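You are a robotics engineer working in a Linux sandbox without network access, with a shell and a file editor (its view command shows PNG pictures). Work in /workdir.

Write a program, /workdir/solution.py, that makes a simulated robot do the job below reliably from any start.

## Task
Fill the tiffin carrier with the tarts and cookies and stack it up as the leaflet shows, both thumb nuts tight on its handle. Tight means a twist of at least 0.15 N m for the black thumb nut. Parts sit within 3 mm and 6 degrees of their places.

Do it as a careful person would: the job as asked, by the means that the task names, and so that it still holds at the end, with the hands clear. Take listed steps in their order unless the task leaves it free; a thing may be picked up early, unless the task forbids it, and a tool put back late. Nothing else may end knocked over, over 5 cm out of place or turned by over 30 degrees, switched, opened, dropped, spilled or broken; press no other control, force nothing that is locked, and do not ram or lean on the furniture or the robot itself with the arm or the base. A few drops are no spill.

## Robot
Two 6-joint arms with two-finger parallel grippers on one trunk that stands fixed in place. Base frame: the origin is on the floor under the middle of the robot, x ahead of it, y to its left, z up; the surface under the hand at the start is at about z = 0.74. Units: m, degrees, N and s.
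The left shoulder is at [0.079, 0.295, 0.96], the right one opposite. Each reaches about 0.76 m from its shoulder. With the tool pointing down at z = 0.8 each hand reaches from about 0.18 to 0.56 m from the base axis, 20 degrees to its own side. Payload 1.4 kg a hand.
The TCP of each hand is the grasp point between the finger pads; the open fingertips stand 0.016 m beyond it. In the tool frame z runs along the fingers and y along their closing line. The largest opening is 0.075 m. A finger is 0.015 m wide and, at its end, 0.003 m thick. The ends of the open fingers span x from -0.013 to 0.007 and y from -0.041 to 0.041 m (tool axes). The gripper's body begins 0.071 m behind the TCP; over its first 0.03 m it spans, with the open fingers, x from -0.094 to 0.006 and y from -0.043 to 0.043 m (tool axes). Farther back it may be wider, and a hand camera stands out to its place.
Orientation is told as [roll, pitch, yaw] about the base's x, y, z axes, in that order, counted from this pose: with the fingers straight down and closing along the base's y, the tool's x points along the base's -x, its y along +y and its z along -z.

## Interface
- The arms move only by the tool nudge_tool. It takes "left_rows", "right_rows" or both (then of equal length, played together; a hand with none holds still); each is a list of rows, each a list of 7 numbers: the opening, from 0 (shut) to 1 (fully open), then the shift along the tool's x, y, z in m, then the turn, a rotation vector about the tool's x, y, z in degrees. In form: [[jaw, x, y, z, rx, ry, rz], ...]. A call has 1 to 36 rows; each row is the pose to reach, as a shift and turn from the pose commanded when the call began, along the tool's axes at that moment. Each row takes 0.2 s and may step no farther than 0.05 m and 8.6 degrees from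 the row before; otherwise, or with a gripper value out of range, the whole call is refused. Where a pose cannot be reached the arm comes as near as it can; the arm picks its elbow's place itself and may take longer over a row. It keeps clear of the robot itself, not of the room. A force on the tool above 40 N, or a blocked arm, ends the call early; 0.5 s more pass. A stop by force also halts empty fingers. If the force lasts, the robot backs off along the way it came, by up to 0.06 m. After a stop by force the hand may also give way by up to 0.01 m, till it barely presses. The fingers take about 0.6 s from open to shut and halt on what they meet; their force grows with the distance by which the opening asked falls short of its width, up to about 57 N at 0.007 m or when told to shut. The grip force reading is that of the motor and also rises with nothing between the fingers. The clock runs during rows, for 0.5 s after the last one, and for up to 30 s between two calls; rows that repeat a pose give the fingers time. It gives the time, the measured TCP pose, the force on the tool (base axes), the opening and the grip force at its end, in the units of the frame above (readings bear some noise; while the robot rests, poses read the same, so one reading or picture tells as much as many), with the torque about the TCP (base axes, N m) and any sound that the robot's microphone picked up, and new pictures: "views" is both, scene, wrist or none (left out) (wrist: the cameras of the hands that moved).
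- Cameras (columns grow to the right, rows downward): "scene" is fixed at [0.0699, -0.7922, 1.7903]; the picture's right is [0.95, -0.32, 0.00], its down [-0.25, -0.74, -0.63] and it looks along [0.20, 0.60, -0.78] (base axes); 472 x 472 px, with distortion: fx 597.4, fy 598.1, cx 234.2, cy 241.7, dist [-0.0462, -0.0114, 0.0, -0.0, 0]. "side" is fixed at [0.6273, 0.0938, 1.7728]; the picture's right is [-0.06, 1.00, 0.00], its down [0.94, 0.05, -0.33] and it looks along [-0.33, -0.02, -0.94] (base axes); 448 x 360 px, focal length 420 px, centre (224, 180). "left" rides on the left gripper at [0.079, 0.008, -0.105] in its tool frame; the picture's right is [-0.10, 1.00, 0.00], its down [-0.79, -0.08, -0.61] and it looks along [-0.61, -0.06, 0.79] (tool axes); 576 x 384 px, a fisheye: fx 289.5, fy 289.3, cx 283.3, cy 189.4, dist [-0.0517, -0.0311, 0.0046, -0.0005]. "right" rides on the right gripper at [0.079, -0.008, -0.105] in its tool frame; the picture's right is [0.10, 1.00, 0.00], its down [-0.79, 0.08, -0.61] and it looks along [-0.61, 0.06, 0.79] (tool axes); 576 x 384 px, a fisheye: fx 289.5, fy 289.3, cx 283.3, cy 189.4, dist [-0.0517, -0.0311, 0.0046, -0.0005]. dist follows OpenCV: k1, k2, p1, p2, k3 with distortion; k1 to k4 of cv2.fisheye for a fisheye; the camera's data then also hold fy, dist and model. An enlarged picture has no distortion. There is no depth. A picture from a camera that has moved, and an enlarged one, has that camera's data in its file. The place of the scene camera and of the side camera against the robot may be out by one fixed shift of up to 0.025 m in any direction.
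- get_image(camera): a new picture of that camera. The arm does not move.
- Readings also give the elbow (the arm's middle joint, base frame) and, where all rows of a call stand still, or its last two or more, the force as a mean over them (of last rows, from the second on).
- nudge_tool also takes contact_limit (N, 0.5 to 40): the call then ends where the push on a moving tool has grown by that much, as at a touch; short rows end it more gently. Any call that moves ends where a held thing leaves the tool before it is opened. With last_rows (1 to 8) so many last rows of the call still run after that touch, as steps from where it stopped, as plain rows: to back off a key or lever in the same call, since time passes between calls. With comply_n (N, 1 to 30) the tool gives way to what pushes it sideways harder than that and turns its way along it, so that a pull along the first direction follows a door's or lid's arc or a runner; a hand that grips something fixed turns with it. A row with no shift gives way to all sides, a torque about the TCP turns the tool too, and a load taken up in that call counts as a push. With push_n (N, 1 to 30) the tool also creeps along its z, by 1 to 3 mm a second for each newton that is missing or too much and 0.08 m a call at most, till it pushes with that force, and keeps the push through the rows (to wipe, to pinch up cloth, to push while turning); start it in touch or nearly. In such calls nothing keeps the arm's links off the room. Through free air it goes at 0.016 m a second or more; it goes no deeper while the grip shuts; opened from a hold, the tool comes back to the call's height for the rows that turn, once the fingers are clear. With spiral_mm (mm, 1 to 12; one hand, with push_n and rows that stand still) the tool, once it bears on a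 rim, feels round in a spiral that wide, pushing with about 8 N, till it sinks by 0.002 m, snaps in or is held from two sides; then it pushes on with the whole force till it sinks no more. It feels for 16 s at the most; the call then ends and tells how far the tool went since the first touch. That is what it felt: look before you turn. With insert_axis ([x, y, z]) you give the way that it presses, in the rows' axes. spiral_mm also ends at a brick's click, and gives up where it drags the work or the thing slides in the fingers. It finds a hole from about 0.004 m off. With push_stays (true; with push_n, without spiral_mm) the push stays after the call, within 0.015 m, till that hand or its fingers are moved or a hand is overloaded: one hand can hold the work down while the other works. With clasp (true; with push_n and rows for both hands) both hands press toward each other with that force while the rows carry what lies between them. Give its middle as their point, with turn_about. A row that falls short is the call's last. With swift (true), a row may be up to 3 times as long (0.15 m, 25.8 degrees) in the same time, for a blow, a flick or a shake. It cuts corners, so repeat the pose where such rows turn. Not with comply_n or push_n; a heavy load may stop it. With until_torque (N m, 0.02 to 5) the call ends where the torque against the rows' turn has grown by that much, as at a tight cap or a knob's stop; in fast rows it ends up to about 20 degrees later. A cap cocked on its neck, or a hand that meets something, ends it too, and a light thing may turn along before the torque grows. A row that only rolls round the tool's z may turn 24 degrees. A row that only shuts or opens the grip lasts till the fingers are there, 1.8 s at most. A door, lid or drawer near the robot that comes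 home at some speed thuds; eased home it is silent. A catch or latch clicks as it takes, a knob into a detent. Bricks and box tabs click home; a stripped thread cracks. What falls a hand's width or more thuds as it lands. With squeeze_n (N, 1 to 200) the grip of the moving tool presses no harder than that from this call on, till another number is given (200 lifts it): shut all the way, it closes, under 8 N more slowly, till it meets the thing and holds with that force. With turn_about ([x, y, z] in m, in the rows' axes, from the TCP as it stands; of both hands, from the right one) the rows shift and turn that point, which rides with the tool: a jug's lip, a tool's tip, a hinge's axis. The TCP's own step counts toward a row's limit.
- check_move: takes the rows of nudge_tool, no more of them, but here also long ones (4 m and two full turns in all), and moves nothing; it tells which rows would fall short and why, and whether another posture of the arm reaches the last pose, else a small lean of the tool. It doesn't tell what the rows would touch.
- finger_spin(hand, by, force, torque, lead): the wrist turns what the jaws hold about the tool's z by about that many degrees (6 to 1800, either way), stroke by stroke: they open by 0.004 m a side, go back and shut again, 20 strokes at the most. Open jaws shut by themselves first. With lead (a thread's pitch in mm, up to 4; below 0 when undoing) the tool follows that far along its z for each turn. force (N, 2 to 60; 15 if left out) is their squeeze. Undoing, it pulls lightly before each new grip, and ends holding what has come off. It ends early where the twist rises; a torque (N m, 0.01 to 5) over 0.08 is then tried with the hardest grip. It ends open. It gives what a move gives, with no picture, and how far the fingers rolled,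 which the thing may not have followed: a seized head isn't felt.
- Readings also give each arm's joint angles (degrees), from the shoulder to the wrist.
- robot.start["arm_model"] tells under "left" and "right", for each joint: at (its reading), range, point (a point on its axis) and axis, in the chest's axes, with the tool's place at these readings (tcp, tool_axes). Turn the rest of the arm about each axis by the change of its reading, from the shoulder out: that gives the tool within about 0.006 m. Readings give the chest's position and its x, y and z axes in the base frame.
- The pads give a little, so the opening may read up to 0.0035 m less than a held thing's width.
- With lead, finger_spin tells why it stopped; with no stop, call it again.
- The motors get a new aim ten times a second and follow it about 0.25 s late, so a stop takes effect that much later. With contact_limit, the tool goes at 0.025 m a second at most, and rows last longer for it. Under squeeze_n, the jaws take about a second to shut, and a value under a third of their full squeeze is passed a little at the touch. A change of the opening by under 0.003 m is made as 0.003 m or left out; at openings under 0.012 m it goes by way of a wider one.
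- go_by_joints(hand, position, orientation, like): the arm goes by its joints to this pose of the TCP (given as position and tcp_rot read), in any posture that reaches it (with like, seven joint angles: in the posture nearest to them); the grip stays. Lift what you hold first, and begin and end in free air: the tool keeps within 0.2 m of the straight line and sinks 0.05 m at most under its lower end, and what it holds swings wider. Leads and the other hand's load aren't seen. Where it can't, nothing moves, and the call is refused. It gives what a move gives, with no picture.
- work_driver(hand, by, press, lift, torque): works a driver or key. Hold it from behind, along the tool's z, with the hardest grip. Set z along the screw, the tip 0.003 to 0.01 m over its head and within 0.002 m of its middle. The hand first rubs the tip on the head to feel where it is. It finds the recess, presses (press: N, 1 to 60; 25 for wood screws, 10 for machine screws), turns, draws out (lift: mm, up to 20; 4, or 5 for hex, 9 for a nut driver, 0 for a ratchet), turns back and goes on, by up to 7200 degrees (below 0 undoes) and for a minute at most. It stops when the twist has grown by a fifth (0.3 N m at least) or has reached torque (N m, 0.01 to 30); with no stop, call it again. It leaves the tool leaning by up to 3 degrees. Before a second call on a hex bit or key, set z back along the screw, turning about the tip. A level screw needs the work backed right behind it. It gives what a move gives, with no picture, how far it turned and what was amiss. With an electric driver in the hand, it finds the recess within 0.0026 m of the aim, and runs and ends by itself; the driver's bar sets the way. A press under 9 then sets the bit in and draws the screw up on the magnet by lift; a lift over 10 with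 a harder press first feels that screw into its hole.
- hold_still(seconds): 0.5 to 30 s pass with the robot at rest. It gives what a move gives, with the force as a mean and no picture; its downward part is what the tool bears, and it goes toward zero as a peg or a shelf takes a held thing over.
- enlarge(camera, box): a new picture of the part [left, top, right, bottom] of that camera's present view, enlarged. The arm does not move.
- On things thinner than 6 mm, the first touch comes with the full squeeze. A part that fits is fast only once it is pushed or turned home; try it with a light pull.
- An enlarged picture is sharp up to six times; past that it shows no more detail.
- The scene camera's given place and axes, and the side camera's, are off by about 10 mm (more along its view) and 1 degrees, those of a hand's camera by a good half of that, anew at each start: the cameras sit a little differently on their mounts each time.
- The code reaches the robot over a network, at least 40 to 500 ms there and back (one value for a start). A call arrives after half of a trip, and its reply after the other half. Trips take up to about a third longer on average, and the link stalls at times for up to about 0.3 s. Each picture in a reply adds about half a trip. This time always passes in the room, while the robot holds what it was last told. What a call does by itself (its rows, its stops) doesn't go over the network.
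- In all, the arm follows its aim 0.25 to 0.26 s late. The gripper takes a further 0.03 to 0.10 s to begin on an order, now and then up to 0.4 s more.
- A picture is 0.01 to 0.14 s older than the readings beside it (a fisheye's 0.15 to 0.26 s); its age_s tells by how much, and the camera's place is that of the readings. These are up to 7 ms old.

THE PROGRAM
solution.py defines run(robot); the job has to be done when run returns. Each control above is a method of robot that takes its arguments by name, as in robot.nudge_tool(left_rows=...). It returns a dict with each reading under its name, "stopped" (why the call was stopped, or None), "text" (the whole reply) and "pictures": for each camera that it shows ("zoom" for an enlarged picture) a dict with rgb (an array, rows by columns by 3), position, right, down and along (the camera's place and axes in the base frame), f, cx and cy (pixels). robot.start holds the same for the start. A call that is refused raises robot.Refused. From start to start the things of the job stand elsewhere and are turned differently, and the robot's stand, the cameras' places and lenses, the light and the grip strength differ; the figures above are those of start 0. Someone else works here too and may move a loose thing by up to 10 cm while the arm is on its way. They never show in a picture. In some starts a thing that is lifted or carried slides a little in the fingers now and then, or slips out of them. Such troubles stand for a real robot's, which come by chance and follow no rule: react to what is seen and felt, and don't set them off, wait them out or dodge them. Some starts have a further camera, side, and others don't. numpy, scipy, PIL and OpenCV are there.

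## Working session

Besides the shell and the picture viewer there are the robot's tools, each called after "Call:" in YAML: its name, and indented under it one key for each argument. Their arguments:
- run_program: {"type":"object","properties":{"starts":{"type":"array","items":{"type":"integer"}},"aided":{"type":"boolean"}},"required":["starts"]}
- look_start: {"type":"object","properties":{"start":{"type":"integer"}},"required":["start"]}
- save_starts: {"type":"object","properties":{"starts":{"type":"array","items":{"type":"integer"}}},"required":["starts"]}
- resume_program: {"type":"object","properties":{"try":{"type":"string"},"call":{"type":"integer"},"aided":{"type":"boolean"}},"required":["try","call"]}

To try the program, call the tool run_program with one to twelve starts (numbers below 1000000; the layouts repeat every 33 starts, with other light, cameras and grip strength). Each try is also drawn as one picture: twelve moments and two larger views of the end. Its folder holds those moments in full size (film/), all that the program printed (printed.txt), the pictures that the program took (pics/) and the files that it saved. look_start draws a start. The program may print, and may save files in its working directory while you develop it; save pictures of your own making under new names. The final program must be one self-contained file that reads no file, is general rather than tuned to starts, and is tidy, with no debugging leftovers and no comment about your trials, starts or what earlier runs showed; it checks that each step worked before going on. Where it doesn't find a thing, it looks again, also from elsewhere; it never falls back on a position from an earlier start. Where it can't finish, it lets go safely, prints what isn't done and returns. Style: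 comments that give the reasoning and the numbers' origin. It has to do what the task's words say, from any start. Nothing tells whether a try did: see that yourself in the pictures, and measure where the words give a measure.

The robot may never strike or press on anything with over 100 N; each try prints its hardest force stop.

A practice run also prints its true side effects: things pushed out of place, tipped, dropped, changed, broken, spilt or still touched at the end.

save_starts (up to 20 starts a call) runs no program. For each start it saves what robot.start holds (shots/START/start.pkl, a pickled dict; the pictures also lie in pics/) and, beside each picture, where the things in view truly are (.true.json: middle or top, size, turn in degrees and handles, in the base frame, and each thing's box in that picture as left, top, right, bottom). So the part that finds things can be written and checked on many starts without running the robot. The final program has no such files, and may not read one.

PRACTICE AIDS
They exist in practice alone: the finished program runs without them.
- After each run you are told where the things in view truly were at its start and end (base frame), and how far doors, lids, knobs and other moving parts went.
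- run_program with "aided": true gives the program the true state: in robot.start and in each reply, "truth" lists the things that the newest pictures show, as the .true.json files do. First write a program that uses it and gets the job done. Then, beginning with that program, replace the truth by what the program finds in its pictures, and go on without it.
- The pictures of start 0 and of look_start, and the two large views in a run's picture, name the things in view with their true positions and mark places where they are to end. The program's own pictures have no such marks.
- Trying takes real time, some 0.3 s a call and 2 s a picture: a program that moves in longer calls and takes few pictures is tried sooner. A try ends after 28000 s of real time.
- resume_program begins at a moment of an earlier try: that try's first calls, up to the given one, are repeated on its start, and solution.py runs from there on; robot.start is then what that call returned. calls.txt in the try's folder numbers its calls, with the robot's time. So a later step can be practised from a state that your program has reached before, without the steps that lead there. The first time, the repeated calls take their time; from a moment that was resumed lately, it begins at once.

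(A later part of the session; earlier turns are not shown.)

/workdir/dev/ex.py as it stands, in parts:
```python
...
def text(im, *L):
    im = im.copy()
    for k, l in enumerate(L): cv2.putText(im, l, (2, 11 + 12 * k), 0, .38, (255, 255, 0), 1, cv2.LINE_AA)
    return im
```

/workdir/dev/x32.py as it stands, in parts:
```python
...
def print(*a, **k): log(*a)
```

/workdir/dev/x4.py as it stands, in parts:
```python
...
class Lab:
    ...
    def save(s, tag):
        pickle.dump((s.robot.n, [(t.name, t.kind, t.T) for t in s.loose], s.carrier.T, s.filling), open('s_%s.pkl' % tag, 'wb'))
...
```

Call:
run_program:
  starts: [297,300,303,306,309,312,315,318,321,324]

```text
start 297: the program ran to its end; ended at 3746 s after 1461 calls; force stops 0; side effects: none; picture: runs/062_start297/film.png
truly, at the start (base frame, m): tiffin carrier base middle [0.44, 0.05, 0.803], turned -90.0 degrees; green tiffin tier middle [0.304, 0.433, 0.755], turned 18.0 degrees; baked pineapple tart middle [0.394, -0.184, 0.759], turned 106.0 degrees; baked pineapple tart middle [0.228, -0.188, 0.751], turned -98.0 degrees; baked pineapple tart middle [0.243, 0.108, 0.751], turned -37.0 degrees; baked pineapple tart middle [0.553, -0.034, 0.751], turned 155.0 degrees; yellow tiffin tier middle [0.262, 0.234, 0.755], turned -75.0 degrees; chocolate tart middle [0.506, -0.097, 0.754], turned -96.0 degrees; chocolate tart middle [0.554, 0.081, 0.751], turned -48.0 degrees; chocolate tart middle [0.627, -0.234, 0.751], turned 127.0 degrees; chocolate tart middle [0.33, -0.331, 0.751], turned -125.0 degrees; pink tiffin tier middle [0.497, 0.372, 0.755], turned 0.0 degrees; cashew cookie middle [0.253, -0.009, 0.751], turned 142.0 degrees; cashew cookie middle [0.51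, -0.17, 0.751], turned 29.0 degrees; cashew cookie middle [0.277, -0.278, 0.751], turned 82.0 degrees; cashew cookie middle [0.27, -0.337, 0.751], turned -170.0 degrees
truly, at the end (base frame, m): tiffin carrier base middle [0.439, 0.05, 0.803], turned -90.0 degrees; green tiffin tier middle [0.44, 0.05, 0.763], turned -90.0 degrees; baked pineapple tart middle [0.417, 0.026, 0.763], turned 150.0 degrees; baked pineapple tart middle [0.462, 0.025, 0.763], turned 20.0 degrees; baked pineapple tart middle [0.417, 0.072, 0.763], turned 22.0 degrees; baked pineapple tart middle [0.461, 0.072, 0.763], turned 168.0 degrees; yellow tiffin tier middle [0.44, 0.05, 0.793], turned -90.0 degrees; chocolate tart middle [0.461, 0.027, 0.793], turned -27.0 degrees; chocolate tart middle [0.418, 0.072, 0.793], turned -6.0 degrees; chocolate tart middle [0.418, 0.027, 0.793], turned 130.0 degrees; chocolate tart middle [0.461, 0.071, 0.793], turned -64.0 degrees; pink tiffin tier middle [0.44, 0.049, 0.823], turned -90.0 degrees; cashew cookie middle [0.462, 0.071, 0.823], turned -100.0 degrees; cashew cookie middle [0.417, 0.027, 0.823], turned 57.0 degrees; cashew cookie middle [0.462, 0.026, 0.823], turned 110.0 degrees; cashew cookie middle [0.419, 0.071, 0.823], turned 144.0 degrees
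Setback with putting on the nuts: the nut did not stay on its rod.
Setback with putting on the nuts: no nut is to be seen.
Setback with putting on the nuts: no nut is to be seen.
Setback with putting on the nuts: no nut is to be seen.
Setback with putting on the nuts: no nut is to be seen.
Setback with putting on the nuts: no nut is to be seen.
Setback with putting on the nuts: no nut is to be seen.
Setback with putting on the nuts: no nut is to be seen.
Not done: putting on the nuts, tightening the nuts.

start 300: the program ran to its end; ended at 2734 s after 1426 calls; force stops 0; side effects: none; picture: runs/062_start300/film.png
truly, at the start (base frame, m): tiffin carrier base middle [0.586, -0.012, 0.803], turned -92.0 degrees; green tiffin tier middle [0.441, 0.324, 0.755], turned 137.0 degrees; baked pineapple tart middle [0.626, -0.179, 0.759], turned -56.0 degrees; baked pineapple tart middle [0.732, -0.275, 0.751], turned -134.0 degrees; baked pineapple tart middle [0.545, -0.158, 0.759], turned 61.0 degrees; baked pineapple tart middle [0.492, -0.209, 0.759], turned 17.0 degrees; yellow tiffin tier middle [0.445, 0.15, 0.755], turned 0.0 degrees; chocolate tart middle [0.375, -0.022, 0.751], turned 178.0 degrees; chocolate tart middle [0.387, -0.076, 0.751], turned 69.0 degrees; chocolate tart middle [0.359, -0.148, 0.751], turned 90.0 degrees; chocolate tart middle [0.368, -0.268, 0.751], turned 71.0 degrees; pink tiffin tier middle [0.73, 0.326, 0.755], turned -19.0 degrees; cashew cookie middle [0.415, -0.184, 0.759], turned 93.0 degrees; cashew cookie middle [0.467, -0.3, 0.759], turned -94.0 degrees; cashew cookie middle [0.691, -0.192, 0.751], turned -67.0 degrees; cashew cookie middle [0.56, -0.229, 0.759], turned -90.0 degrees
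truly, at the end (base frame, m): tiffin carrier base middle [0.474, -0.016, 0.803], turned -92.0 degrees; green tiffin tier middle [0.474, -0.017, 0.763], turned 87.0 degrees; baked pineapple tart middle [0.453, 0.008, 0.763], turned 46.0 degrees; baked pineapple tart middle [0.451, -0.037, 0.763], turned 164.0 degrees; baked pineapple tart middle [0.497, 0.005, 0.763], turned 43.0 degrees; baked pineapple tart middle [0.494, -0.04, 0.763], turned 119.0 degrees; yellow tiffin tier middle [0.474, -0.017, 0.793], turned 88.0 degrees; chocolate tart middle [0.452, 0.007, 0.793], turned -155.0 degrees; chocolate tart middle [0.451, -0.037, 0.793], turned 70.0 degrees; chocolate tart middle [0.495, -0.04, 0.793], turned 100.0 degrees; chocolate tart middle [0.497, 0.004, 0.793], turned 111.0 degrees; pink tiffin tier middle [0.474, -0.016, 0.823], turned -93.0 degrees; cashew cookie middle [0.451, -0.037, 0.822], turned 77.0 degrees; cashew cookie middle [0.453, 0.006, 0.822], turned -142.0 degrees; cashew cookie middle [0.496, 0.004, 0.822], turned -41.0 degrees; cashew cookie middle [0.495, -0.038, 0.822], turned -18.0 degrees
The carrier is filled and stacked, and both nuts are tight.

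start 303: the program ran to its end; ended at 3777 s after 1483 calls; force stops 0; side effects: tiffin pineapple1 broken; picture: runs/062_start303/film.png
truly, at the start (base frame, m): tiffin carrier base middle [0.479, 0.098, 0.803], turned -86.0 degrees; green tiffin tier middle [0.344, 0.423, 0.755], turned -92.0 degrees; baked pineapple tart middle [0.379, 0.037, 0.751], turned -56.0 degrees; baked pineapple tart middle [0.523, -0.204, 0.755], turned 149.0 degrees; baked pineapple tart middle [0.62, -0.07, 0.751], turned -173.0 degrees; baked pineapple tart middle [0.412, -0.263, 0.751], turned -86.0 degrees; yellow tiffin tier middle [0.313, 0.231, 0.755], turned 3.0 degrees; chocolate tart middle [0.253, 0.008, 0.751], turned 67.0 degrees; chocolate tart middle [0.612, 0.016, 0.751], turned 110.0 degrees; chocolate tart middle [0.485, -0.026, 0.759], turned -68.0 degrees; chocolate tart middle [0.359, -0.125, 0.759], turned 6.0 degrees; pink tiffin tier middle [0.478, 0.428, 0.755], turned -90.0 degrees; cashew cookie middle [0.603, 0.071, 0.751], turned -20.0 degrees; cashew cookie middle [0.623, -0.19, 0.751], turned 68.0 degrees; cashew cookie middle [0.389, -0.045, 0.759], turned -50.0 degrees; cashew cookie middle [0.547, -0.024, 0.755], turned 162.0 degrees
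truly, at the end (base frame, m): tiffin carrier base middle [0.479, 0.101, 0.803], turned -84.0 degrees; green tiffin tier middle [0.479, 0.101, 0.763], turned -84.0 degrees; baked pineapple tart middle [0.502, 0.081, 0.763], turned -66.0 degrees; baked pineapple tart middle [0.454, 0.12, 0.763], turned -70.0 degrees; baked pineapple tart middle [0.499, 0.125, 0.763], turned -48.0 degrees; baked pineapple tart middle [0.459, 0.077, 0.763], turned -17.0 degrees; yellow tiffin tier middle [0.479, 0.102, 0.793], turned -84.0 degrees; chocolate tart middle [0.455, 0.121, 0.793], turned 116.0 degrees; chocolate tart middle [0.458, 0.076, 0.793], turned 128.0 degrees; chocolate tart middle [0.498, 0.126, 0.793], turned -19.0 degrees; chocolate tart middle [0.503, 0.082, 0.793], turned 56.0 degrees; pink tiffin tier middle [0.48, 0.101, 0.823], turned -84.0 degrees; cashew cookie middle [0.459, 0.076, 0.822], turned -75.0 degrees; cashew cookie middle [0.503, 0.08, 0.822], turned 107.0 degrees; cashew cookie middle [0.499, 0.125, 0.822], turned 31.0 degrees; cashew cookie middle [0.455, 0.12, 0.822], turned -157.0 degrees
Setback with the four pineapple pastries: the left hand fell short of its goal.
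Setback with the yellow tier: the yellow is not at its place.
The carrier is filled and stacked, and both nuts are tight.

start 306: the program ran to its end; ended at 2686 s after 1414 calls; force stops 0; side effects: none; picture: runs/062_start306/film.png
truly, at the start (base frame, m): tiffin carrier base middle [0.484, 0.088, 0.803], turned -92.0 degrees; green tiffin tier middle [0.286, 0.452, 0.755], turned -94.0 degrees; baked pineapple tart middle [0.272, 0.103, 0.751], turned 95.0 degrees; baked pineapple tart middle [0.306, -0.098, 0.759], turned 165.0 degrees; baked pineapple tart middle [0.262, -0.021, 0.751], turned 73.0 degrees; baked pineapple tart middle [0.679, -0.085, 0.751], turned -130.0 degrees; yellow tiffin tier middle [0.356, 0.251, 0.755], turned -5.0 degrees; chocolate tart middle [0.444, -0.068, 0.759], turned -83.0 degrees; chocolate tart middle [0.373, -0.145, 0.759], turned 175.0 degrees; chocolate tart middle [0.319, -0.017, 0.759], turned 85.0 degrees; chocolate tart middle [0.263, -0.169, 0.751], turned 26.0 degrees; pink tiffin tier middle [0.489, 0.401, 0.755], turned -180.0 degrees; cashew cookie middle [0.242, -0.098, 0.751], turned -51.0 degrees; cashew cookie middle [0.603, -0.13, 0.751], turned -169.0 degrees; cashew cookie middle [0.323, -0.262, 0.751], turned 37.0 degrees; cashew cookie middle [0.615, -0.063, 0.751], turned 124.0 degrees
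truly, at the end (base frame, m): tiffin carrier base middle [0.378, 0.086, 0.803], turned -86.0 degrees; green tiffin tier middle [0.378, 0.086, 0.763], turned -87.0 degrees; baked pineapple tart middle [0.353, 0.107, 0.763], turned 173.0 degrees; baked pineapple tart middle [0.355, 0.064, 0.763], turned 107.0 degrees; baked pineapple tart middle [0.401, 0.064, 0.763], turned 107.0 degrees; baked pineapple tart middle [0.399, 0.11, 0.763], turned -82.0 degrees; yellow tiffin tier middle [0.378, 0.086, 0.793], turned 94.0 degrees; chocolate tart middle [0.399, 0.11, 0.793], turned -67.0 degrees; chocolate tart middle [0.355, 0.107, 0.793], turned -154.0 degrees; chocolate tart middle [0.401, 0.065, 0.793], turned 91.0 degrees; chocolate tart middle [0.358, 0.063, 0.793], turned 134.0 degrees; pink tiffin tier middle [0.378, 0.086, 0.823], turned 94.0 degrees; cashew cookie middle [0.399, 0.065, 0.822], turned -16.0 degrees; cashew cookie middle [0.357, 0.062, 0.822], turned -164.0 degrees; cashew cookie middle [0.398, 0.109, 0.822], turned 169.0 degrees; blue tiffin lid middle [0.378, 0.086, 0.852], turned -86.0 degrees
Setback with the four chocolate pastries: the chocolate is not at its place.
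The carrier is filled and stacked, and both nuts are tight.

start 309: the program ran to its end; ended at 3382 s after 1563 calls; force stops 0; side effects: none; picture: runs/062_start309/film.png
truly, at the start (base frame, m): tiffin carrier base middle [0.604, 0.088, 0.803], turned 160.0 degrees; green tiffin tier middle [0.408, 0.401, 0.755], turned 84.0 degrees; baked pineapple tart middle [0.377, 0.107, 0.751], turned 11.0 degrees; baked pineapple tart middle [0.418, -0.107, 0.759], turned -12.0 degrees; baked pineapple tart middle [0.419, 0.035, 0.751], turned 73.0 degrees; baked pineapple tart middle [0.666, -0.03, 0.751], turned 163.0 degrees; yellow tiffin tier middle [0.391, 0.219, 0.755], turned -6.0 degrees; chocolate tart middle [0.368, -0.042, 0.759], turned 47.0 degrees; chocolate tart middle [0.471, -0.13, 0.759], turned -105.0 degrees; chocolate tart middle [0.476, 0.082, 0.751], turned 167.0 degrees; chocolate tart middle [0.678, -0.084, 0.751], turned -119.0 degrees; pink tiffin tier middle [0.617, 0.447, 0.755], turned -90.0 degrees; cashew cookie middle [0.386, -0.247, 0.751], turned -179.0 degrees; cashew cookie middle [0.447, -0.274, 0.751], turned -24.0 degrees; cashew cookie middle [0.306, -0.111, 0.751], turned -3.0 degrees; cashew cookie middle [0.655, -0.148, 0.751], turned -11.0 degrees
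truly, at the end (base frame, m): tiffin carrier base middle [0.572, 0.082, 0.803], turned 81.0 degrees; green tiffin tier middle [0.572, 0.082, 0.763], turned 81.0 degrees; baked pineapple tart middle [0.554, 0.106, 0.763], turned 44.0 degrees; baked pineapple tart middle [0.591, 0.057, 0.763], turned 20.0 degrees; baked pineapple tart middle [0.546, 0.063, 0.763], turned 109.0 degrees; baked pineapple tart middle [0.596, 0.1, 0.763], turned -144.0 degrees; yellow tiffin tier middle [0.573, 0.082, 0.793], turned 81.0 degrees; chocolate tart middle [0.599, 0.1, 0.793], turned 93.0 degrees; chocolate tart middle [0.592, 0.054, 0.793], turned -115.0 degrees; chocolate tart middle [0.548, 0.063, 0.793], turned -154.0 degrees; chocolate tart middle [0.554, 0.107, 0.793], turned -99.0 degrees; pink tiffin tier middle [0.573, 0.082, 0.823], turned -99.0 degrees; cashew cookie middle [0.591, 0.058, 0.822], turned -159.0 degrees; cashew cookie middle [0.55, 0.063, 0.822], turned 39.0 degrees; cashew cookie middle [0.556, 0.106, 0.822], turned 16.0 degrees; cashew cookie middle [0.599, 0.1, 0.822], turned 56.0 degrees
The carrier is filled and stacked, and both nuts are tight.

start 312: the program ran to its end; ended at 3208 s after 1569 calls; force stops 0; side effects: none; picture: runs/062_start312/film.png
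truly, at the start (base frame, m): tiffin carrier base middle [0.503, 0.059, 0.803], turned -92.0 degrees; green tiffin tier middle [0.321, 0.389, 0.755], turned -112.0 degrees; baked pineapple tart middle [0.608, -0.004, 0.751], turned 67.0 degrees; baked pineapple tart middle [0.346, -0.333, 0.751], turned 142.0 degrees; baked pineapple tart middle [0.52, -0.222, 0.759], turned -43.0 degrees; baked pineapple tart middle [0.633, -0.16, 0.751], turned -148.0 degrees; yellow tiffin tier middle [0.346, 0.209, 0.755], turned 1.0 degrees; chocolate tart middle [0.627, -0.246, 0.751], turned 128.0 degrees; chocolate tart middle [0.263, -0.176, 0.751], turned -159.0 degrees; chocolate tart middle [0.622, -0.084, 0.751], turned 137.0 degrees; chocolate tart middle [0.259, 0.018, 0.751], turned -96.0 degrees; pink tiffin tier middle [0.498, 0.354, 0.755], turned 2.0 degrees; cashew cookie middle [0.31, 0.016, 0.751], turned 21.0 degrees; cashew cookie middle [0.438, -0.219, 0.759], turned 9.0 degrees; cashew cookie middle [0.385, -0.122, 0.759], turned 118.0 degrees; cashew cookie middle [0.564, -0.094, 0.751], turned -171.0 degrees
truly, at the end (base frame, m): tiffin carrier base middle [0.505, 0.06, 0.803], turned -92.0 degrees; green tiffin tier middle [0.505, 0.06, 0.763], turned -92.0 degrees; baked pineapple tart middle [0.483, 0.084, 0.763], turned 79.0 degrees; baked pineapple tart middle [0.481, 0.039, 0.763], turned 171.0 degrees; baked pineapple tart middle [0.527, 0.08, 0.763], turned 120.0 degrees; baked pineapple tart middle [0.525, 0.036, 0.763], turned -104.0 degrees; yellow tiffin tier middle [0.505, 0.06, 0.793], turned 88.0 degrees; chocolate tart middle [0.527, 0.082, 0.793], turned -94.0 degrees; chocolate tart middle [0.483, 0.082, 0.793], turned -115.0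 degrees; chocolate tart middle [0.526, 0.038, 0.793], turned 158.0 degrees; chocolate tart middle [0.482, 0.039, 0.793], turned -131.0 degrees; pink tiffin tier middle [0.505, 0.06, 0.823], turned -92.0 degrees; cashew cookie middle [0.525, 0.038, 0.822], turned 36.0 degrees; cashew cookie middle [0.483, 0.038, 0.822], turned -144.0 degrees; blue tiffin lid middle [0.506, 0.06, 0.852], turned -92.0 degrees; tiffin handle middle [0.506, 0.06, 0.875], turned -92.0 degrees
Setback with setting the base ready: something lies where the handle was to go.
Setback with setting the base ready: something lies where the base was to go.
The carrier is filled and stacked, and both nuts are tight.

start 315: the program ran to its end; ended at 3258 s after 1382 calls; force stops 0; side effects: none; picture: runs/062_start315/film.png
truly, at the start (base frame, m): tiffin carrier base middle [0.463, -0.007, 0.803], turned -94.0 degrees; green tiffin tier middle [0.341, 0.305, 0.755], turned 102.0 degrees; baked pineapple tart middle [0.59, -0.017, 0.751], turned 34.0 degrees; baked pineapple tart middle [0.41, -0.125, 0.759], turned 107.0 degrees; baked pineapple tart middle [0.311, -0.354, 0.751], turned 33.0 degrees; baked pineapple tart middle [0.62, -0.19, 0.751], turned 110.0 degrees; yellow tiffin tier middle [0.345, 0.15, 0.755], turned 0.0 degrees; chocolate tart middle [0.282, -0.105, 0.751], turned -41.0 degrees; chocolate tart middle [0.372, -0.35, 0.751], turned -112.0 degrees; chocolate tart middle [0.378, -0.197, 0.759], turned -81.0 degrees; chocolate tart middle [0.513, -0.271, 0.759], turned 154.0 degrees; pink tiffin tier middle [0.511, 0.308, 0.755], turned 7.0 degrees; cashew cookie middle [0.257, -0.189, 0.751], turned -120.0 degrees; cashew cookie middle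 [0.244, -0.362, 0.751], turned -19.0 degrees; cashew cookie middle [0.553, -0.133, 0.751], turned -108.0 degrees; cashew cookie middle [0.457, -0.219, 0.759], turned -33.0 degrees
truly, at the end (base frame, m): tiffin carrier base middle [0.465, -0.004, 0.803], turned -94.0 degrees; green tiffin tier middle [0.465, -0.005, 0.763], turned 86.0 degrees; baked pineapple tart middle [0.487, -0.029, 0.763], turned 29.0 degrees; baked pineapple tart middle [0.441, -0.025, 0.763], turned 54.0 degrees; baked pineapple tart middle [0.445, 0.016, 0.763], turned -140.0 degrees; baked pineapple tart middle [0.488, 0.015, 0.763], turned 164.0 degrees; yellow tiffin tier middle [0.466, -0.005, 0.793], turned -94.0 degrees; chocolate tart middle [0.445, 0.019, 0.793], turned -17.0 degrees; chocolate tart middle [0.441, -0.026, 0.793], turned -72.0 degrees; chocolate tart middle [0.487, -0.03, 0.793], turned 52.0 degrees; chocolate tart middle [0.489, 0.015, 0.793], turned -165.0 degrees; pink tiffin tier middle [0.465, -0.005, 0.823], turned -94.0 degrees; cashew cookie middle [0.487, -0.029, 0.822], turned -94.0 degrees; cashew cookie middle [0.442, -0.026, 0.822], turned 97.0 degrees; cashew cookie middle [0.488, 0.016, 0.822], turned -81.0 degrees; cashew cookie middle [0.445, 0.019, 0.822], turned -112.0 degrees
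The carrier is filled and stacked, and both nuts are tight.

start 318: the program ran to its end; ended at 2709 s after 1397 calls; force stops 0; side effects: none; picture: runs/062_start318/film.png
truly, at the start (base frame, m): tiffin carrier base middle [0.526, 0.065, 0.803], turned -91.0 degrees; green tiffin tier middle [0.316, 0.345, 0.755], turned -3.0 degrees; baked pineapple tart middle [0.334, -0.333, 0.751], turned -158.0 degrees; baked pineapple tart middle [0.593, -0.11, 0.751], turned 174.0 degrees; baked pineapple tart middle [0.624, 0.071, 0.751], turned -115.0 degrees; baked pineapple tart middle [0.455, 0.204, 0.751], turned -137.0 degrees; yellow tiffin tier middle [0.302, 0.207, 0.755], turned -2.0 degrees; chocolate tart middle [0.265, -0.303, 0.751], turned 15.0 degrees; chocolate tart middle [0.269, -0.068, 0.751], turned 98.0 degrees; chocolate tart middle [0.447, -0.244, 0.759], turned -31.0 degrees; chocolate tart middle [0.521, -0.206, 0.759], turned 136.0 degrees; pink tiffin tier middle [0.528, 0.363, 0.755], turned -2.0 degrees; cashew cookie middle [0.239, 0.081, 0.751], turned 106.0 degrees; cashew cookie middle [0.314, 0.005, 0.751], turned 1.0 degrees; cashew cookie middle [0.318, 0.089, 0.751], turned -134.0 degrees; cashew cookie middle [0.259, -0.161, 0.751], turned -105.0 degrees
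truly, at the end (base frame, m): tiffin carrier base middle [0.466, 0.044, 0.803], turned -88.0 degrees; green tiffin tier middle [0.466, 0.044, 0.763], turned -88.0 degrees; baked pineapple tart middle [0.488, 0.067, 0.763], turned -99.0 degrees; baked pineapple tart middle [0.444, 0.021, 0.763], turned 174.0 degrees; baked pineapple tart middle [0.489, 0.023, 0.763], turned -128.0 degrees; baked pineapple tart middle [0.443, 0.066, 0.763], turned -137.0 degrees; yellow tiffin tier middle [0.467, 0.044, 0.793], turned -89.0 degrees; chocolate tart middle [0.445, 0.022, 0.793], turned 133.0 degrees; chocolate tart middle [0.443, 0.066, 0.793], turned 126.0 degrees; chocolate tart middle [0.489, 0.068, 0.793], turned 33.0 degrees; chocolate tart middle [0.488, 0.024, 0.793], turned -88.0 degrees; pink tiffin tier middle [0.467, 0.043, 0.823], turned -88.0 degrees; cashew cookie middle [0.489, 0.066, 0.822], turned -132.0 degrees; cashew cookie middle [0.444, 0.064, 0.822], turned -44.0 degrees; blue tiffin lid middle [0.466, 0.043, 0.852], turned -88.0 degrees; tiffin handle middle [0.466, 0.043, 0.875], turned 92.0 degrees
The carrier is filled and stacked, and both nuts are tight.

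start 321: the program ran to its end; ended at 2742 s after 1336 calls; force stops 0; side effects: none; picture: runs/062_start321/film.png
truly, at the start (base frame, m): tiffin carrier base middle [0.468, 0.001, 0.803], turned -92.0 degrees; green tiffin tier middle [0.336, 0.327, 0.755], turned -54.0 degrees; baked pineapple tart middle [0.339, -0.212, 0.759], turned 89.0 degrees; baked pineapple tart middle [0.564, -0.146, 0.751], turned 16.0 degrees; baked pineapple tart middle [0.569, 0.016, 0.751], turned 49.0 degrees; baked pineapple tart middle [0.502, -0.231, 0.759], turned 12.0 degrees; yellow tiffin tier middle [0.352, 0.152, 0.755], turned 2.0 degrees; chocolate tart middle [0.389, -0.193, 0.759], turned -141.0 degrees; chocolate tart middle [0.388, -0.275, 0.759], turned -41.0 degrees; chocolate tart middle [0.403, -0.123, 0.759], turned 84.0 degrees; chocolate tart middle [0.289, -0.133, 0.754], turned 129.0 degrees; pink tiffin tier middle [0.588, 0.35, 0.755], turned -172.0 degrees; cashew cookie middle [0.33, -0.334, 0.751], turned -160.0 degrees; cashew cookie middle [0.621, -0.169, 0.751], turned -29.0 degrees; cashew cookie middle [0.278, -0.198, 0.751], turned 117.0 degrees; cashew cookie middle [0.631, -0.246, 0.751], turned -119.0 degrees
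truly, at the end (base frame, m): tiffin carrier base middle [0.466, 0.001, 0.803], turned -92.0 degrees; green tiffin tier middle [0.467, 0.001, 0.763], turned -92.0 degrees; baked pineapple tart middle [0.442, -0.02, 0.763], turned 118.0 degrees; baked pineapple tart middle [0.489, 0.022, 0.763], turned 45.0 degrees; baked pineapple tart middle [0.488, -0.022, 0.763], turned 3.0 degrees; baked pineapple tart middle [0.445, 0.023, 0.763], turned 130.0 degrees; yellow tiffin tier middle [0.466, 0.001, 0.793], turned -92.0 degrees; chocolate tart middle [0.444, -0.021, 0.793], turned -94.0 degrees; chocolate tart middle [0.488, 0.023, 0.793], turned -44.0 degrees; chocolate tart middle [0.445, 0.023, 0.793], turned 140.0 degrees; chocolate tart middle [0.488, -0.023, 0.793], turned -170.0 degrees; pink tiffin tier middle [0.467, 0.001, 0.823], turned 88.0 degrees; cashew cookie middle [0.487, -0.023, 0.822], turned 133.0 degrees; cashew cookie middle [0.443, -0.02, 0.822], turned 2.0 degrees; cashew cookie middle [0.445, 0.023, 0.822], turned 69.0 degrees; cashew cookie middle [0.489, 0.023, 0.822], turned -75.0 degrees
Setback with the four cashew pastries: the cashew slipped in the fingers.
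The carrier is filled and stacked, and both nuts are tight.

start 324: the program ran to its end; ended at 2930 s after 1510 calls; force stops 0; side effects: none; picture: runs/062_start324/film.png
truly, at the start (base frame, m): tiffin carrier base middle [0.531, 0.14, 0.803], turned -95.0 degrees; green tiffin tier middle [0.392, 0.451, 0.755], turned -4.0 degrees; baked pineapple tart middle [0.36, -0.06, 0.759], turned 87.0 degrees; baked pineapple tart middle [0.504, 0.008, 0.759], turned 130.0 degrees; baked pineapple tart middle [0.332, 0.101, 0.751], turned 119.0 degrees; baked pineapple tart middle [0.457, -0.057, 0.759], turned 144.0 degrees; yellow tiffin tier middle [0.367, 0.299, 0.755], turned 3.0 degrees; chocolate tart middle [0.316, 0.026, 0.751], turned 42.0 degrees; chocolate tart middle [0.308, -0.166, 0.751], turned 87.0 degrees; chocolate tart middle [0.644, 0.215, 0.751], turned 108.0 degrees; chocolate tart middle [0.695, 0.149, 0.751], turned -119.0 degrees; pink tiffin tier middle [0.648, 0.518, 0.755], turned 180.0 degrees; cashew cookie middle [0.442, -0.222, 0.751], turned -69.0 degrees; cashew cookie middle [0.632, 0.009, 0.751], turned -81.0 degrees; cashew cookie middle [0.705, 0.014, 0.751], turned 17.0 degrees; cashew cookie middle [0.322, -0.228, 0.751], turned -124.0 degrees
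truly, at the end (base frame, m): tiffin carrier base middle [0.425, 0.127, 0.803], turned -91.0 degrees; green tiffin tier middle [0.426, 0.128, 0.763], turned -91.0 degrees; baked pineapple tart middle [0.448, 0.149, 0.763], turned 161.0 degrees; baked pineapple tart middle [0.403, 0.105, 0.763], turned -52.0 degrees; baked pineapple tart middle [0.447, 0.105, 0.763], turned 73.0 degrees; baked pineapple tart middle [0.403, 0.15, 0.763], turned 38.0 degrees; yellow tiffin tier middle [0.426, 0.127, 0.793], turned 89.0 degrees; chocolate tart middle [0.404, 0.149, 0.793], turned 58.0 degrees; chocolate tart middle [0.448, 0.15, 0.793], turned -169.0 degrees; chocolate tart middle [0.448, 0.104, 0.793], turned 46.0 degrees; chocolate tart middle [0.403, 0.106, 0.793], turned 178.0 degrees; pink tiffin tier middle [0.425, 0.127, 0.823], turned 89.0 degrees; cashew cookie middle [0.404, 0.105, 0.822], turned -24.0 degrees; cashew cookie middle [0.448, 0.148, 0.822], turned 22.0 degrees; cashew cookie middle [0.405, 0.149, 0.822], turned 3.0 degrees; cashew cookie middle [0.447, 0.105, 0.822], turned -110.0 degrees
The carrier is filled and stacked, and both nuts are tight.
```

```bash
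cd /workdir; for d in runs/062_*; do echo $d $(stat -c %y $d/printed.txt | cut -c12-19) $(wc -l < $d/calls.txt); done; ls runs/062_start297/film; cat /tmp/m.py; tail -5 runs/062_start297/calls.txt
```

```text
runs/062_start297 15:13:44 1461
runs/062_start300 15:07:58 1426
runs/062_start303 15:15:30 1483
runs/062_start306 15:08:36 1414
runs/062_start309 15:13:44 1563
runs/062_start312 15:12:35 1569
runs/062_start315 15:11:25 1382
runs/062_start318 15:08:04 1397
runs/062_start321 15:08:39 1336
runs/062_start324 15:10:45 1510
00_0s.png
01_77s.png
02_165s.png
03_340s.png
04_665s.png
05_912s.png
06_1264s.png
07_1559s.png
08_2128s.png
09_2945s.png
10_3266s.png
11_3746s.png
import sys,glob,os
from PIL import Image, ImageDraw
d='runs/061_start'+sys.argv[1]; t0,t1,n=float(sys.argv[2]),float(sys.argv[3]),int(sys.argv[4])
C=[l.split() for l in open(d+'/calls.txt')]; P=[c for c in C if c[3] in('enlarge','get_image')]
F=sorted((f for f in glob.glob(d+'/pics/*.png') if not os.path.basename(f).startswith('000')),key=lambda f:int(os.path.basename(f).split('_')[0]))
print(len(P),len(F),F[:2])
S=[(c,f) for c,f in zip(P,F) if t0<=float(c[1])<=t1]; print(len(S)); S=S[::max(1,round(len(S)/n))][:n]
W=Image.new('RGB',(6*220,-(-len(S)//6)*220))
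for k,(c,f) in enumerate(S):
    im=Image.open(f).convert('RGB'); im.thumbnail((220,220)); ImageDraw.Draw(im).text((3,3),'%s %ss'%(c[0],c[1]),fill='red'); W.paste(im,(k%6*220,k//6*220))
W.save('/tmp/a.png')
1457 3731.1 s enlarge
1458 3738.2 s nudge_tool
1459 3738.5 s enlarge
1460 3739.1 s enlarge
1461 3745.6 s nudge_tool
```

View /workdir/runs/062_start297/film.png

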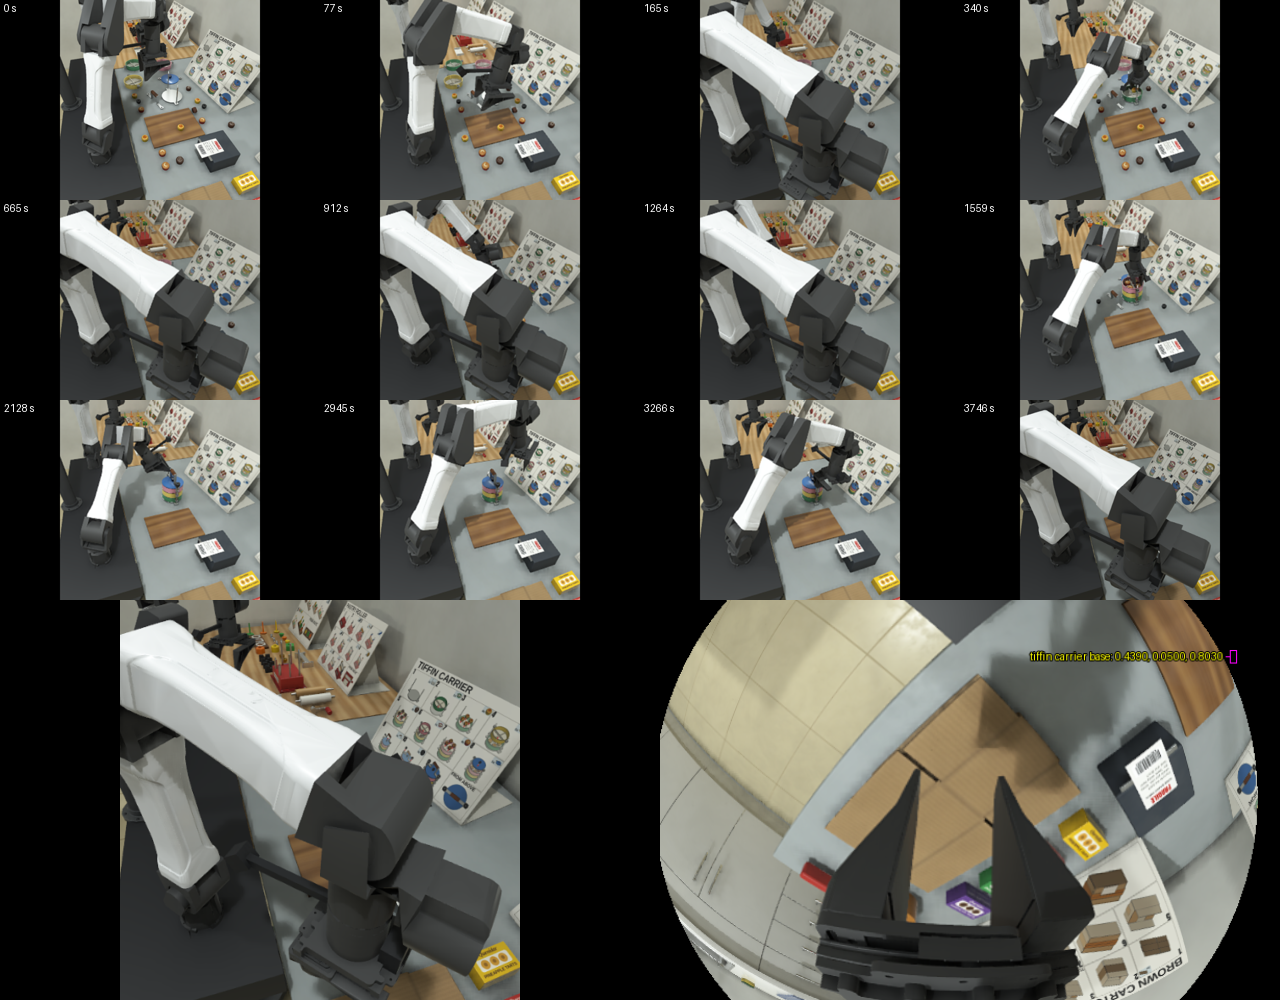

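```bash
cd /workdir && sed -i 's#runs/061_start#runs/062_start#' /tmp/m.py && python - <<'EOF'
import glob,os
from PIL import Image, ImageDraw
# last hand-camera views of each try
W=Image.new('RGB',(6*220,5*220))
for k,d in enumerate(sorted(glob.glob('runs/062_*'))):
    F=sorted((f for f in glob.glob(d+'/pics/*.png')),key=lambda f:int(os.path.basename(f).split('_')[0]))
    fl=sorted(glob.glob(d+'/film/*.png'))
    for j,f in enumerate([F[-2],F[-1],fl[-1]]):
        im=Image.open(f).convert('RGB'); im.thumbnail((220,220)); ImageDraw.Draw(im).text((3,3),d[-3:],fill='red')
        W.paste(im,((k%2*3+j)*220,k//2*220))
W.save('/tmp/ends.png')
EOF
python /tmp/m.py 297 1850 2330 36
python - <<'EOF'
import glob,os,collections,time
R=collections.defaultdict(list)
for d in glob.glob('/workdir/runs/*'):
    try: R[os.path.basename(d)[:3]].append((os.path.getmtime(d+'/printed.txt'),len(open(d+'/calls.txt').readlines())))
    except Exception: pass
prev=0
for k in sorted(R):
    e=max(t for t,_ in R[k]); print(k,len(R[k]),'calls',max(n for _,n in R[k]),'first %.0f last %.0f min after prev'%((min(t for t,_ in R[k])-prev)/60,(e-prev)/60)); prev=e
EOF
```

```text
625 625 ['runs/062_start297/pics/006_left.png', 'runs/062_start297/pics/011_left.png']
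110
001 1 calls 7 first 29973140 last 29973140 min after prevTraceback (most recent call last):
  File "<stdin>", line 8, in <module>
ValueError: max() iterable argument is empty
```

View /tmp/ends.png

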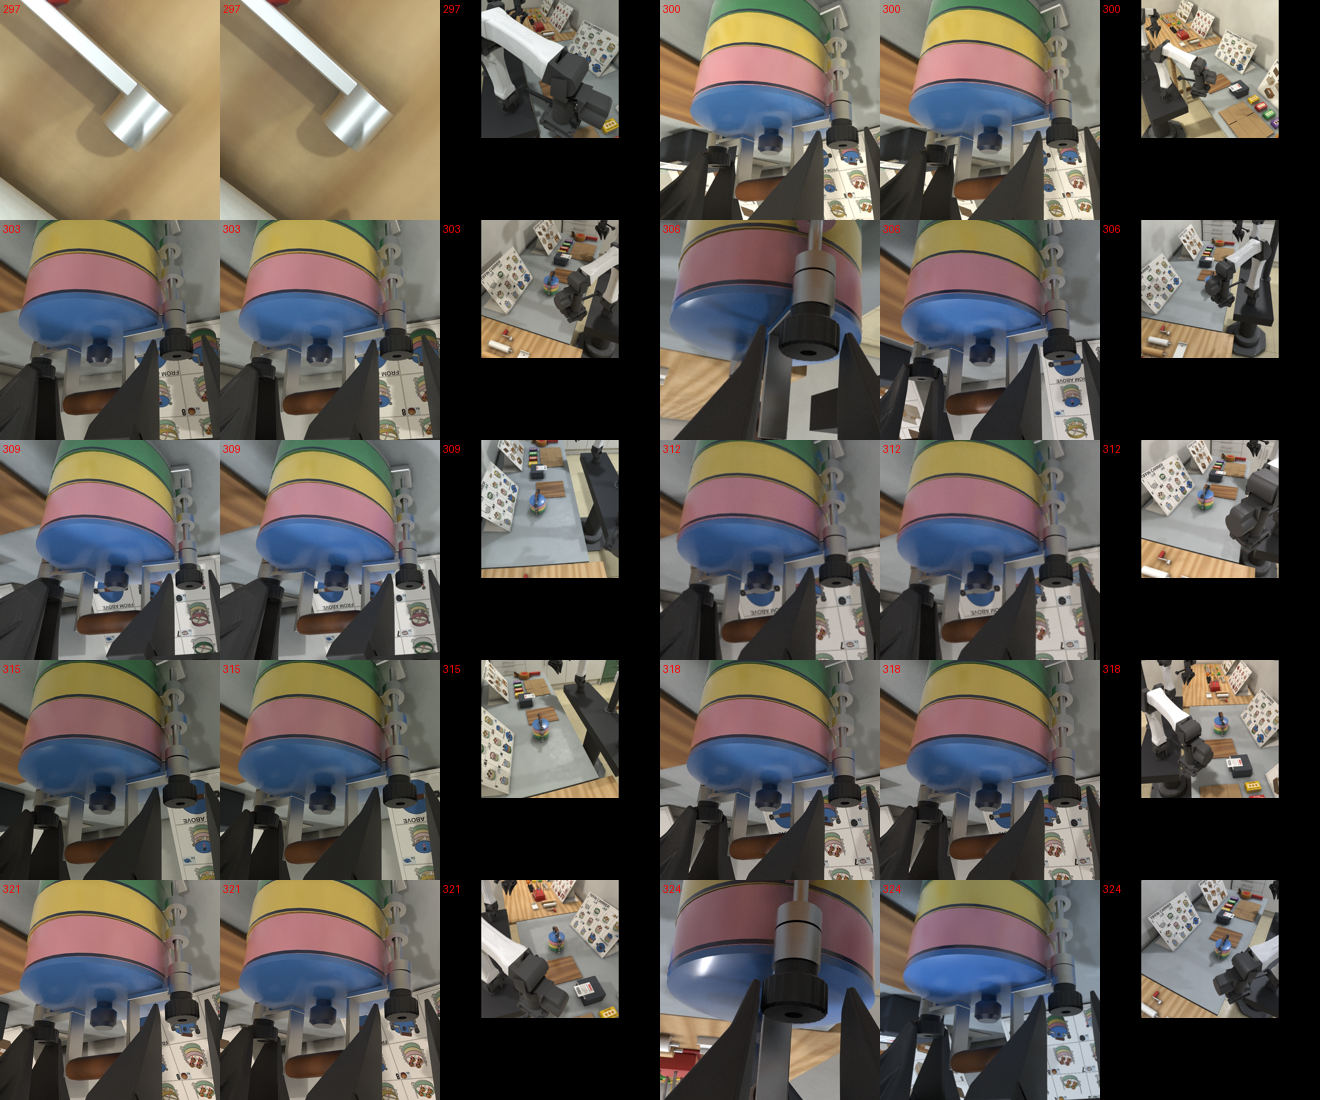

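View /tmp/a.png

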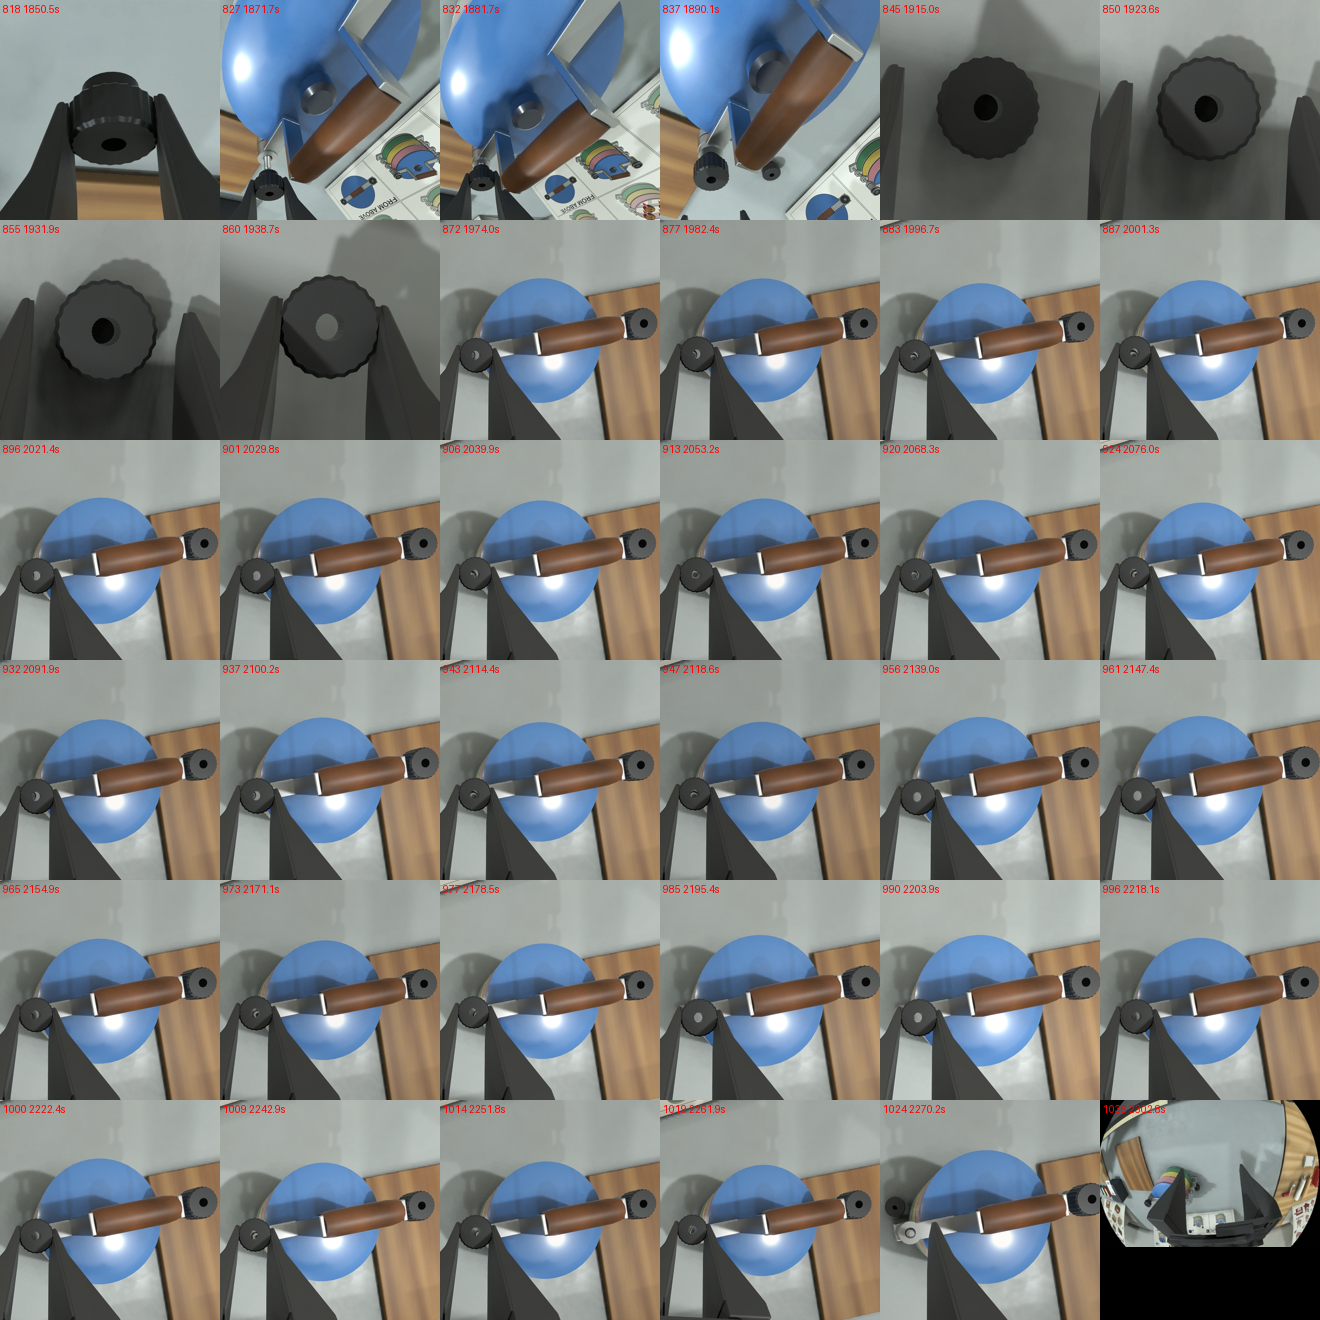

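```bash
cd /workdir; nproc; python - <<'EOF'
import glob,os,collections,time
R=collections.defaultdict(list)
for d in glob.glob('/workdir/runs/*'):
    if os.path.exists(d+'/printed.txt') and os.path.exists(d+'/calls.txt'):
        R[os.path.basename(d)[:3]].append((os.path.getmtime(d+'/printed.txt'),len(open(d+'/calls.txt').readlines())))
prev=0
for k in sorted(R):
    e=max(t for t,_ in R[k]); print(k,len(R[k]),'calls',max(n for _,n in R[k]),'first %.0f last %.0f min after prev'%((min(t for t,_ in R[k])-prev)/60,(e-prev)/60)); prev=e
EOF
```

```text
2
001 1 calls 7 first 29973140 last 29973140 min after prev
005 1 calls 107 first 20 last 20 min after prev
006 1 calls 118 first 4 last 4 min after prev
007 1 calls 63 first 21 last 21 min after prev
008 2 calls 84 first 2 last 2 min after prev
009 1 calls 88 first 3 last 3 min after prev
010 1 calls 166 first 3 last 3 min after prev
011 1 calls 166 first 1 last 1 min after prev
012 1 calls 155 first 13 last 13 min after prev
013 1 calls 180 first 12 last 12 min after prev
014 1 calls 220 first 3 last 3 min after prev
015 1 calls 506 first 1 last 1 min after prev
016 1 calls 218 first 4 last 4 min after prev
017 1 calls 297 first 7 last 7 min after prev
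018 1 calls 399 first 8 last 8 min after prev
019 1 calls 345 first 9 last 9 min after prev
020 1 calls 359 first 6 last 6 min after prev
021 1 calls 458 first 10 last 10 min after prev
022 1 calls 464 first 7 last 7 min after prev
023 1 calls 470 first 3 last 3 min after prev
024 12 calls 27 first 3 last 3 min after prev
025 8 calls 87 first 37 last 38 min after prev
026 1 calls 45 first 13 last 13 min after prev
027 1 calls 33 first 9 last 9 min after prev
028 1 calls 602 first 17 last 17 min after prev
029 1 calls 228 first 2 last 2 min after prev
030 1 calls 423 first 5 last 5 min after prev
031 1 calls 102 first 13 last 13 min after prev
032 1 calls 829 first 27 last 27 min after prev
033 1 calls 109 first 4 last 4 min after prev
034 1 calls 334 first 3 last 3 min after prev
035 4 calls 1218 first 20 last 67 min after prev
036 1 calls 353 first 14 last 14 min after prev
037 12 calls 30 first 5 last 5 min after prev
038 8 calls 30 first 5 last 5 min after prev
039 12 calls 1382 first 56 last 91 min after prev
040 10 calls 375 first 10 last 11 min after prev
041 5 calls 927 first 8 last 9 min after prev
042 5 calls 847 first 15 last 16 min after prev
043 12 calls 1761 first 80 last 104 min after prev
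044 1 calls 72 first 10 last 10 min after prev
045 1 calls 97 first 1 last 1 min after prev
046 1 calls 97 first 1 last 1 min after prev
047 12 calls 2860 first 44 last 104 min after prev
048 10 calls 1007 first 28 last 29 min after prev
049 12 calls 2276 first 56 last 98 min after prev
050 6 calls 536 first 18 last 19 min after prev
051 7 calls 1103 first 12 last 12 min after prev
052 7 calls 1282 first 25 last 26 min after prev
053 4 calls 1383 first 24 last 24 min after prev
054 1 calls 187 first 32 last 32 min after prev
055 12 calls 1649 first 39 last 64 min after prev
056 12 calls 2361 first 80 last 113 min after prev
057 12 calls 1644 first 57 last 73 min after prev
058 5 calls 640 first 11 last 11 min after prev
059 3 calls 101 first 17 last 17 min after prev
060 2 calls 111 first 7 last 7 min after prev
061 12 calls 2329 first 33 last 65 min after prev
062 10 calls 1569 first 70 last 78 min after prev
```

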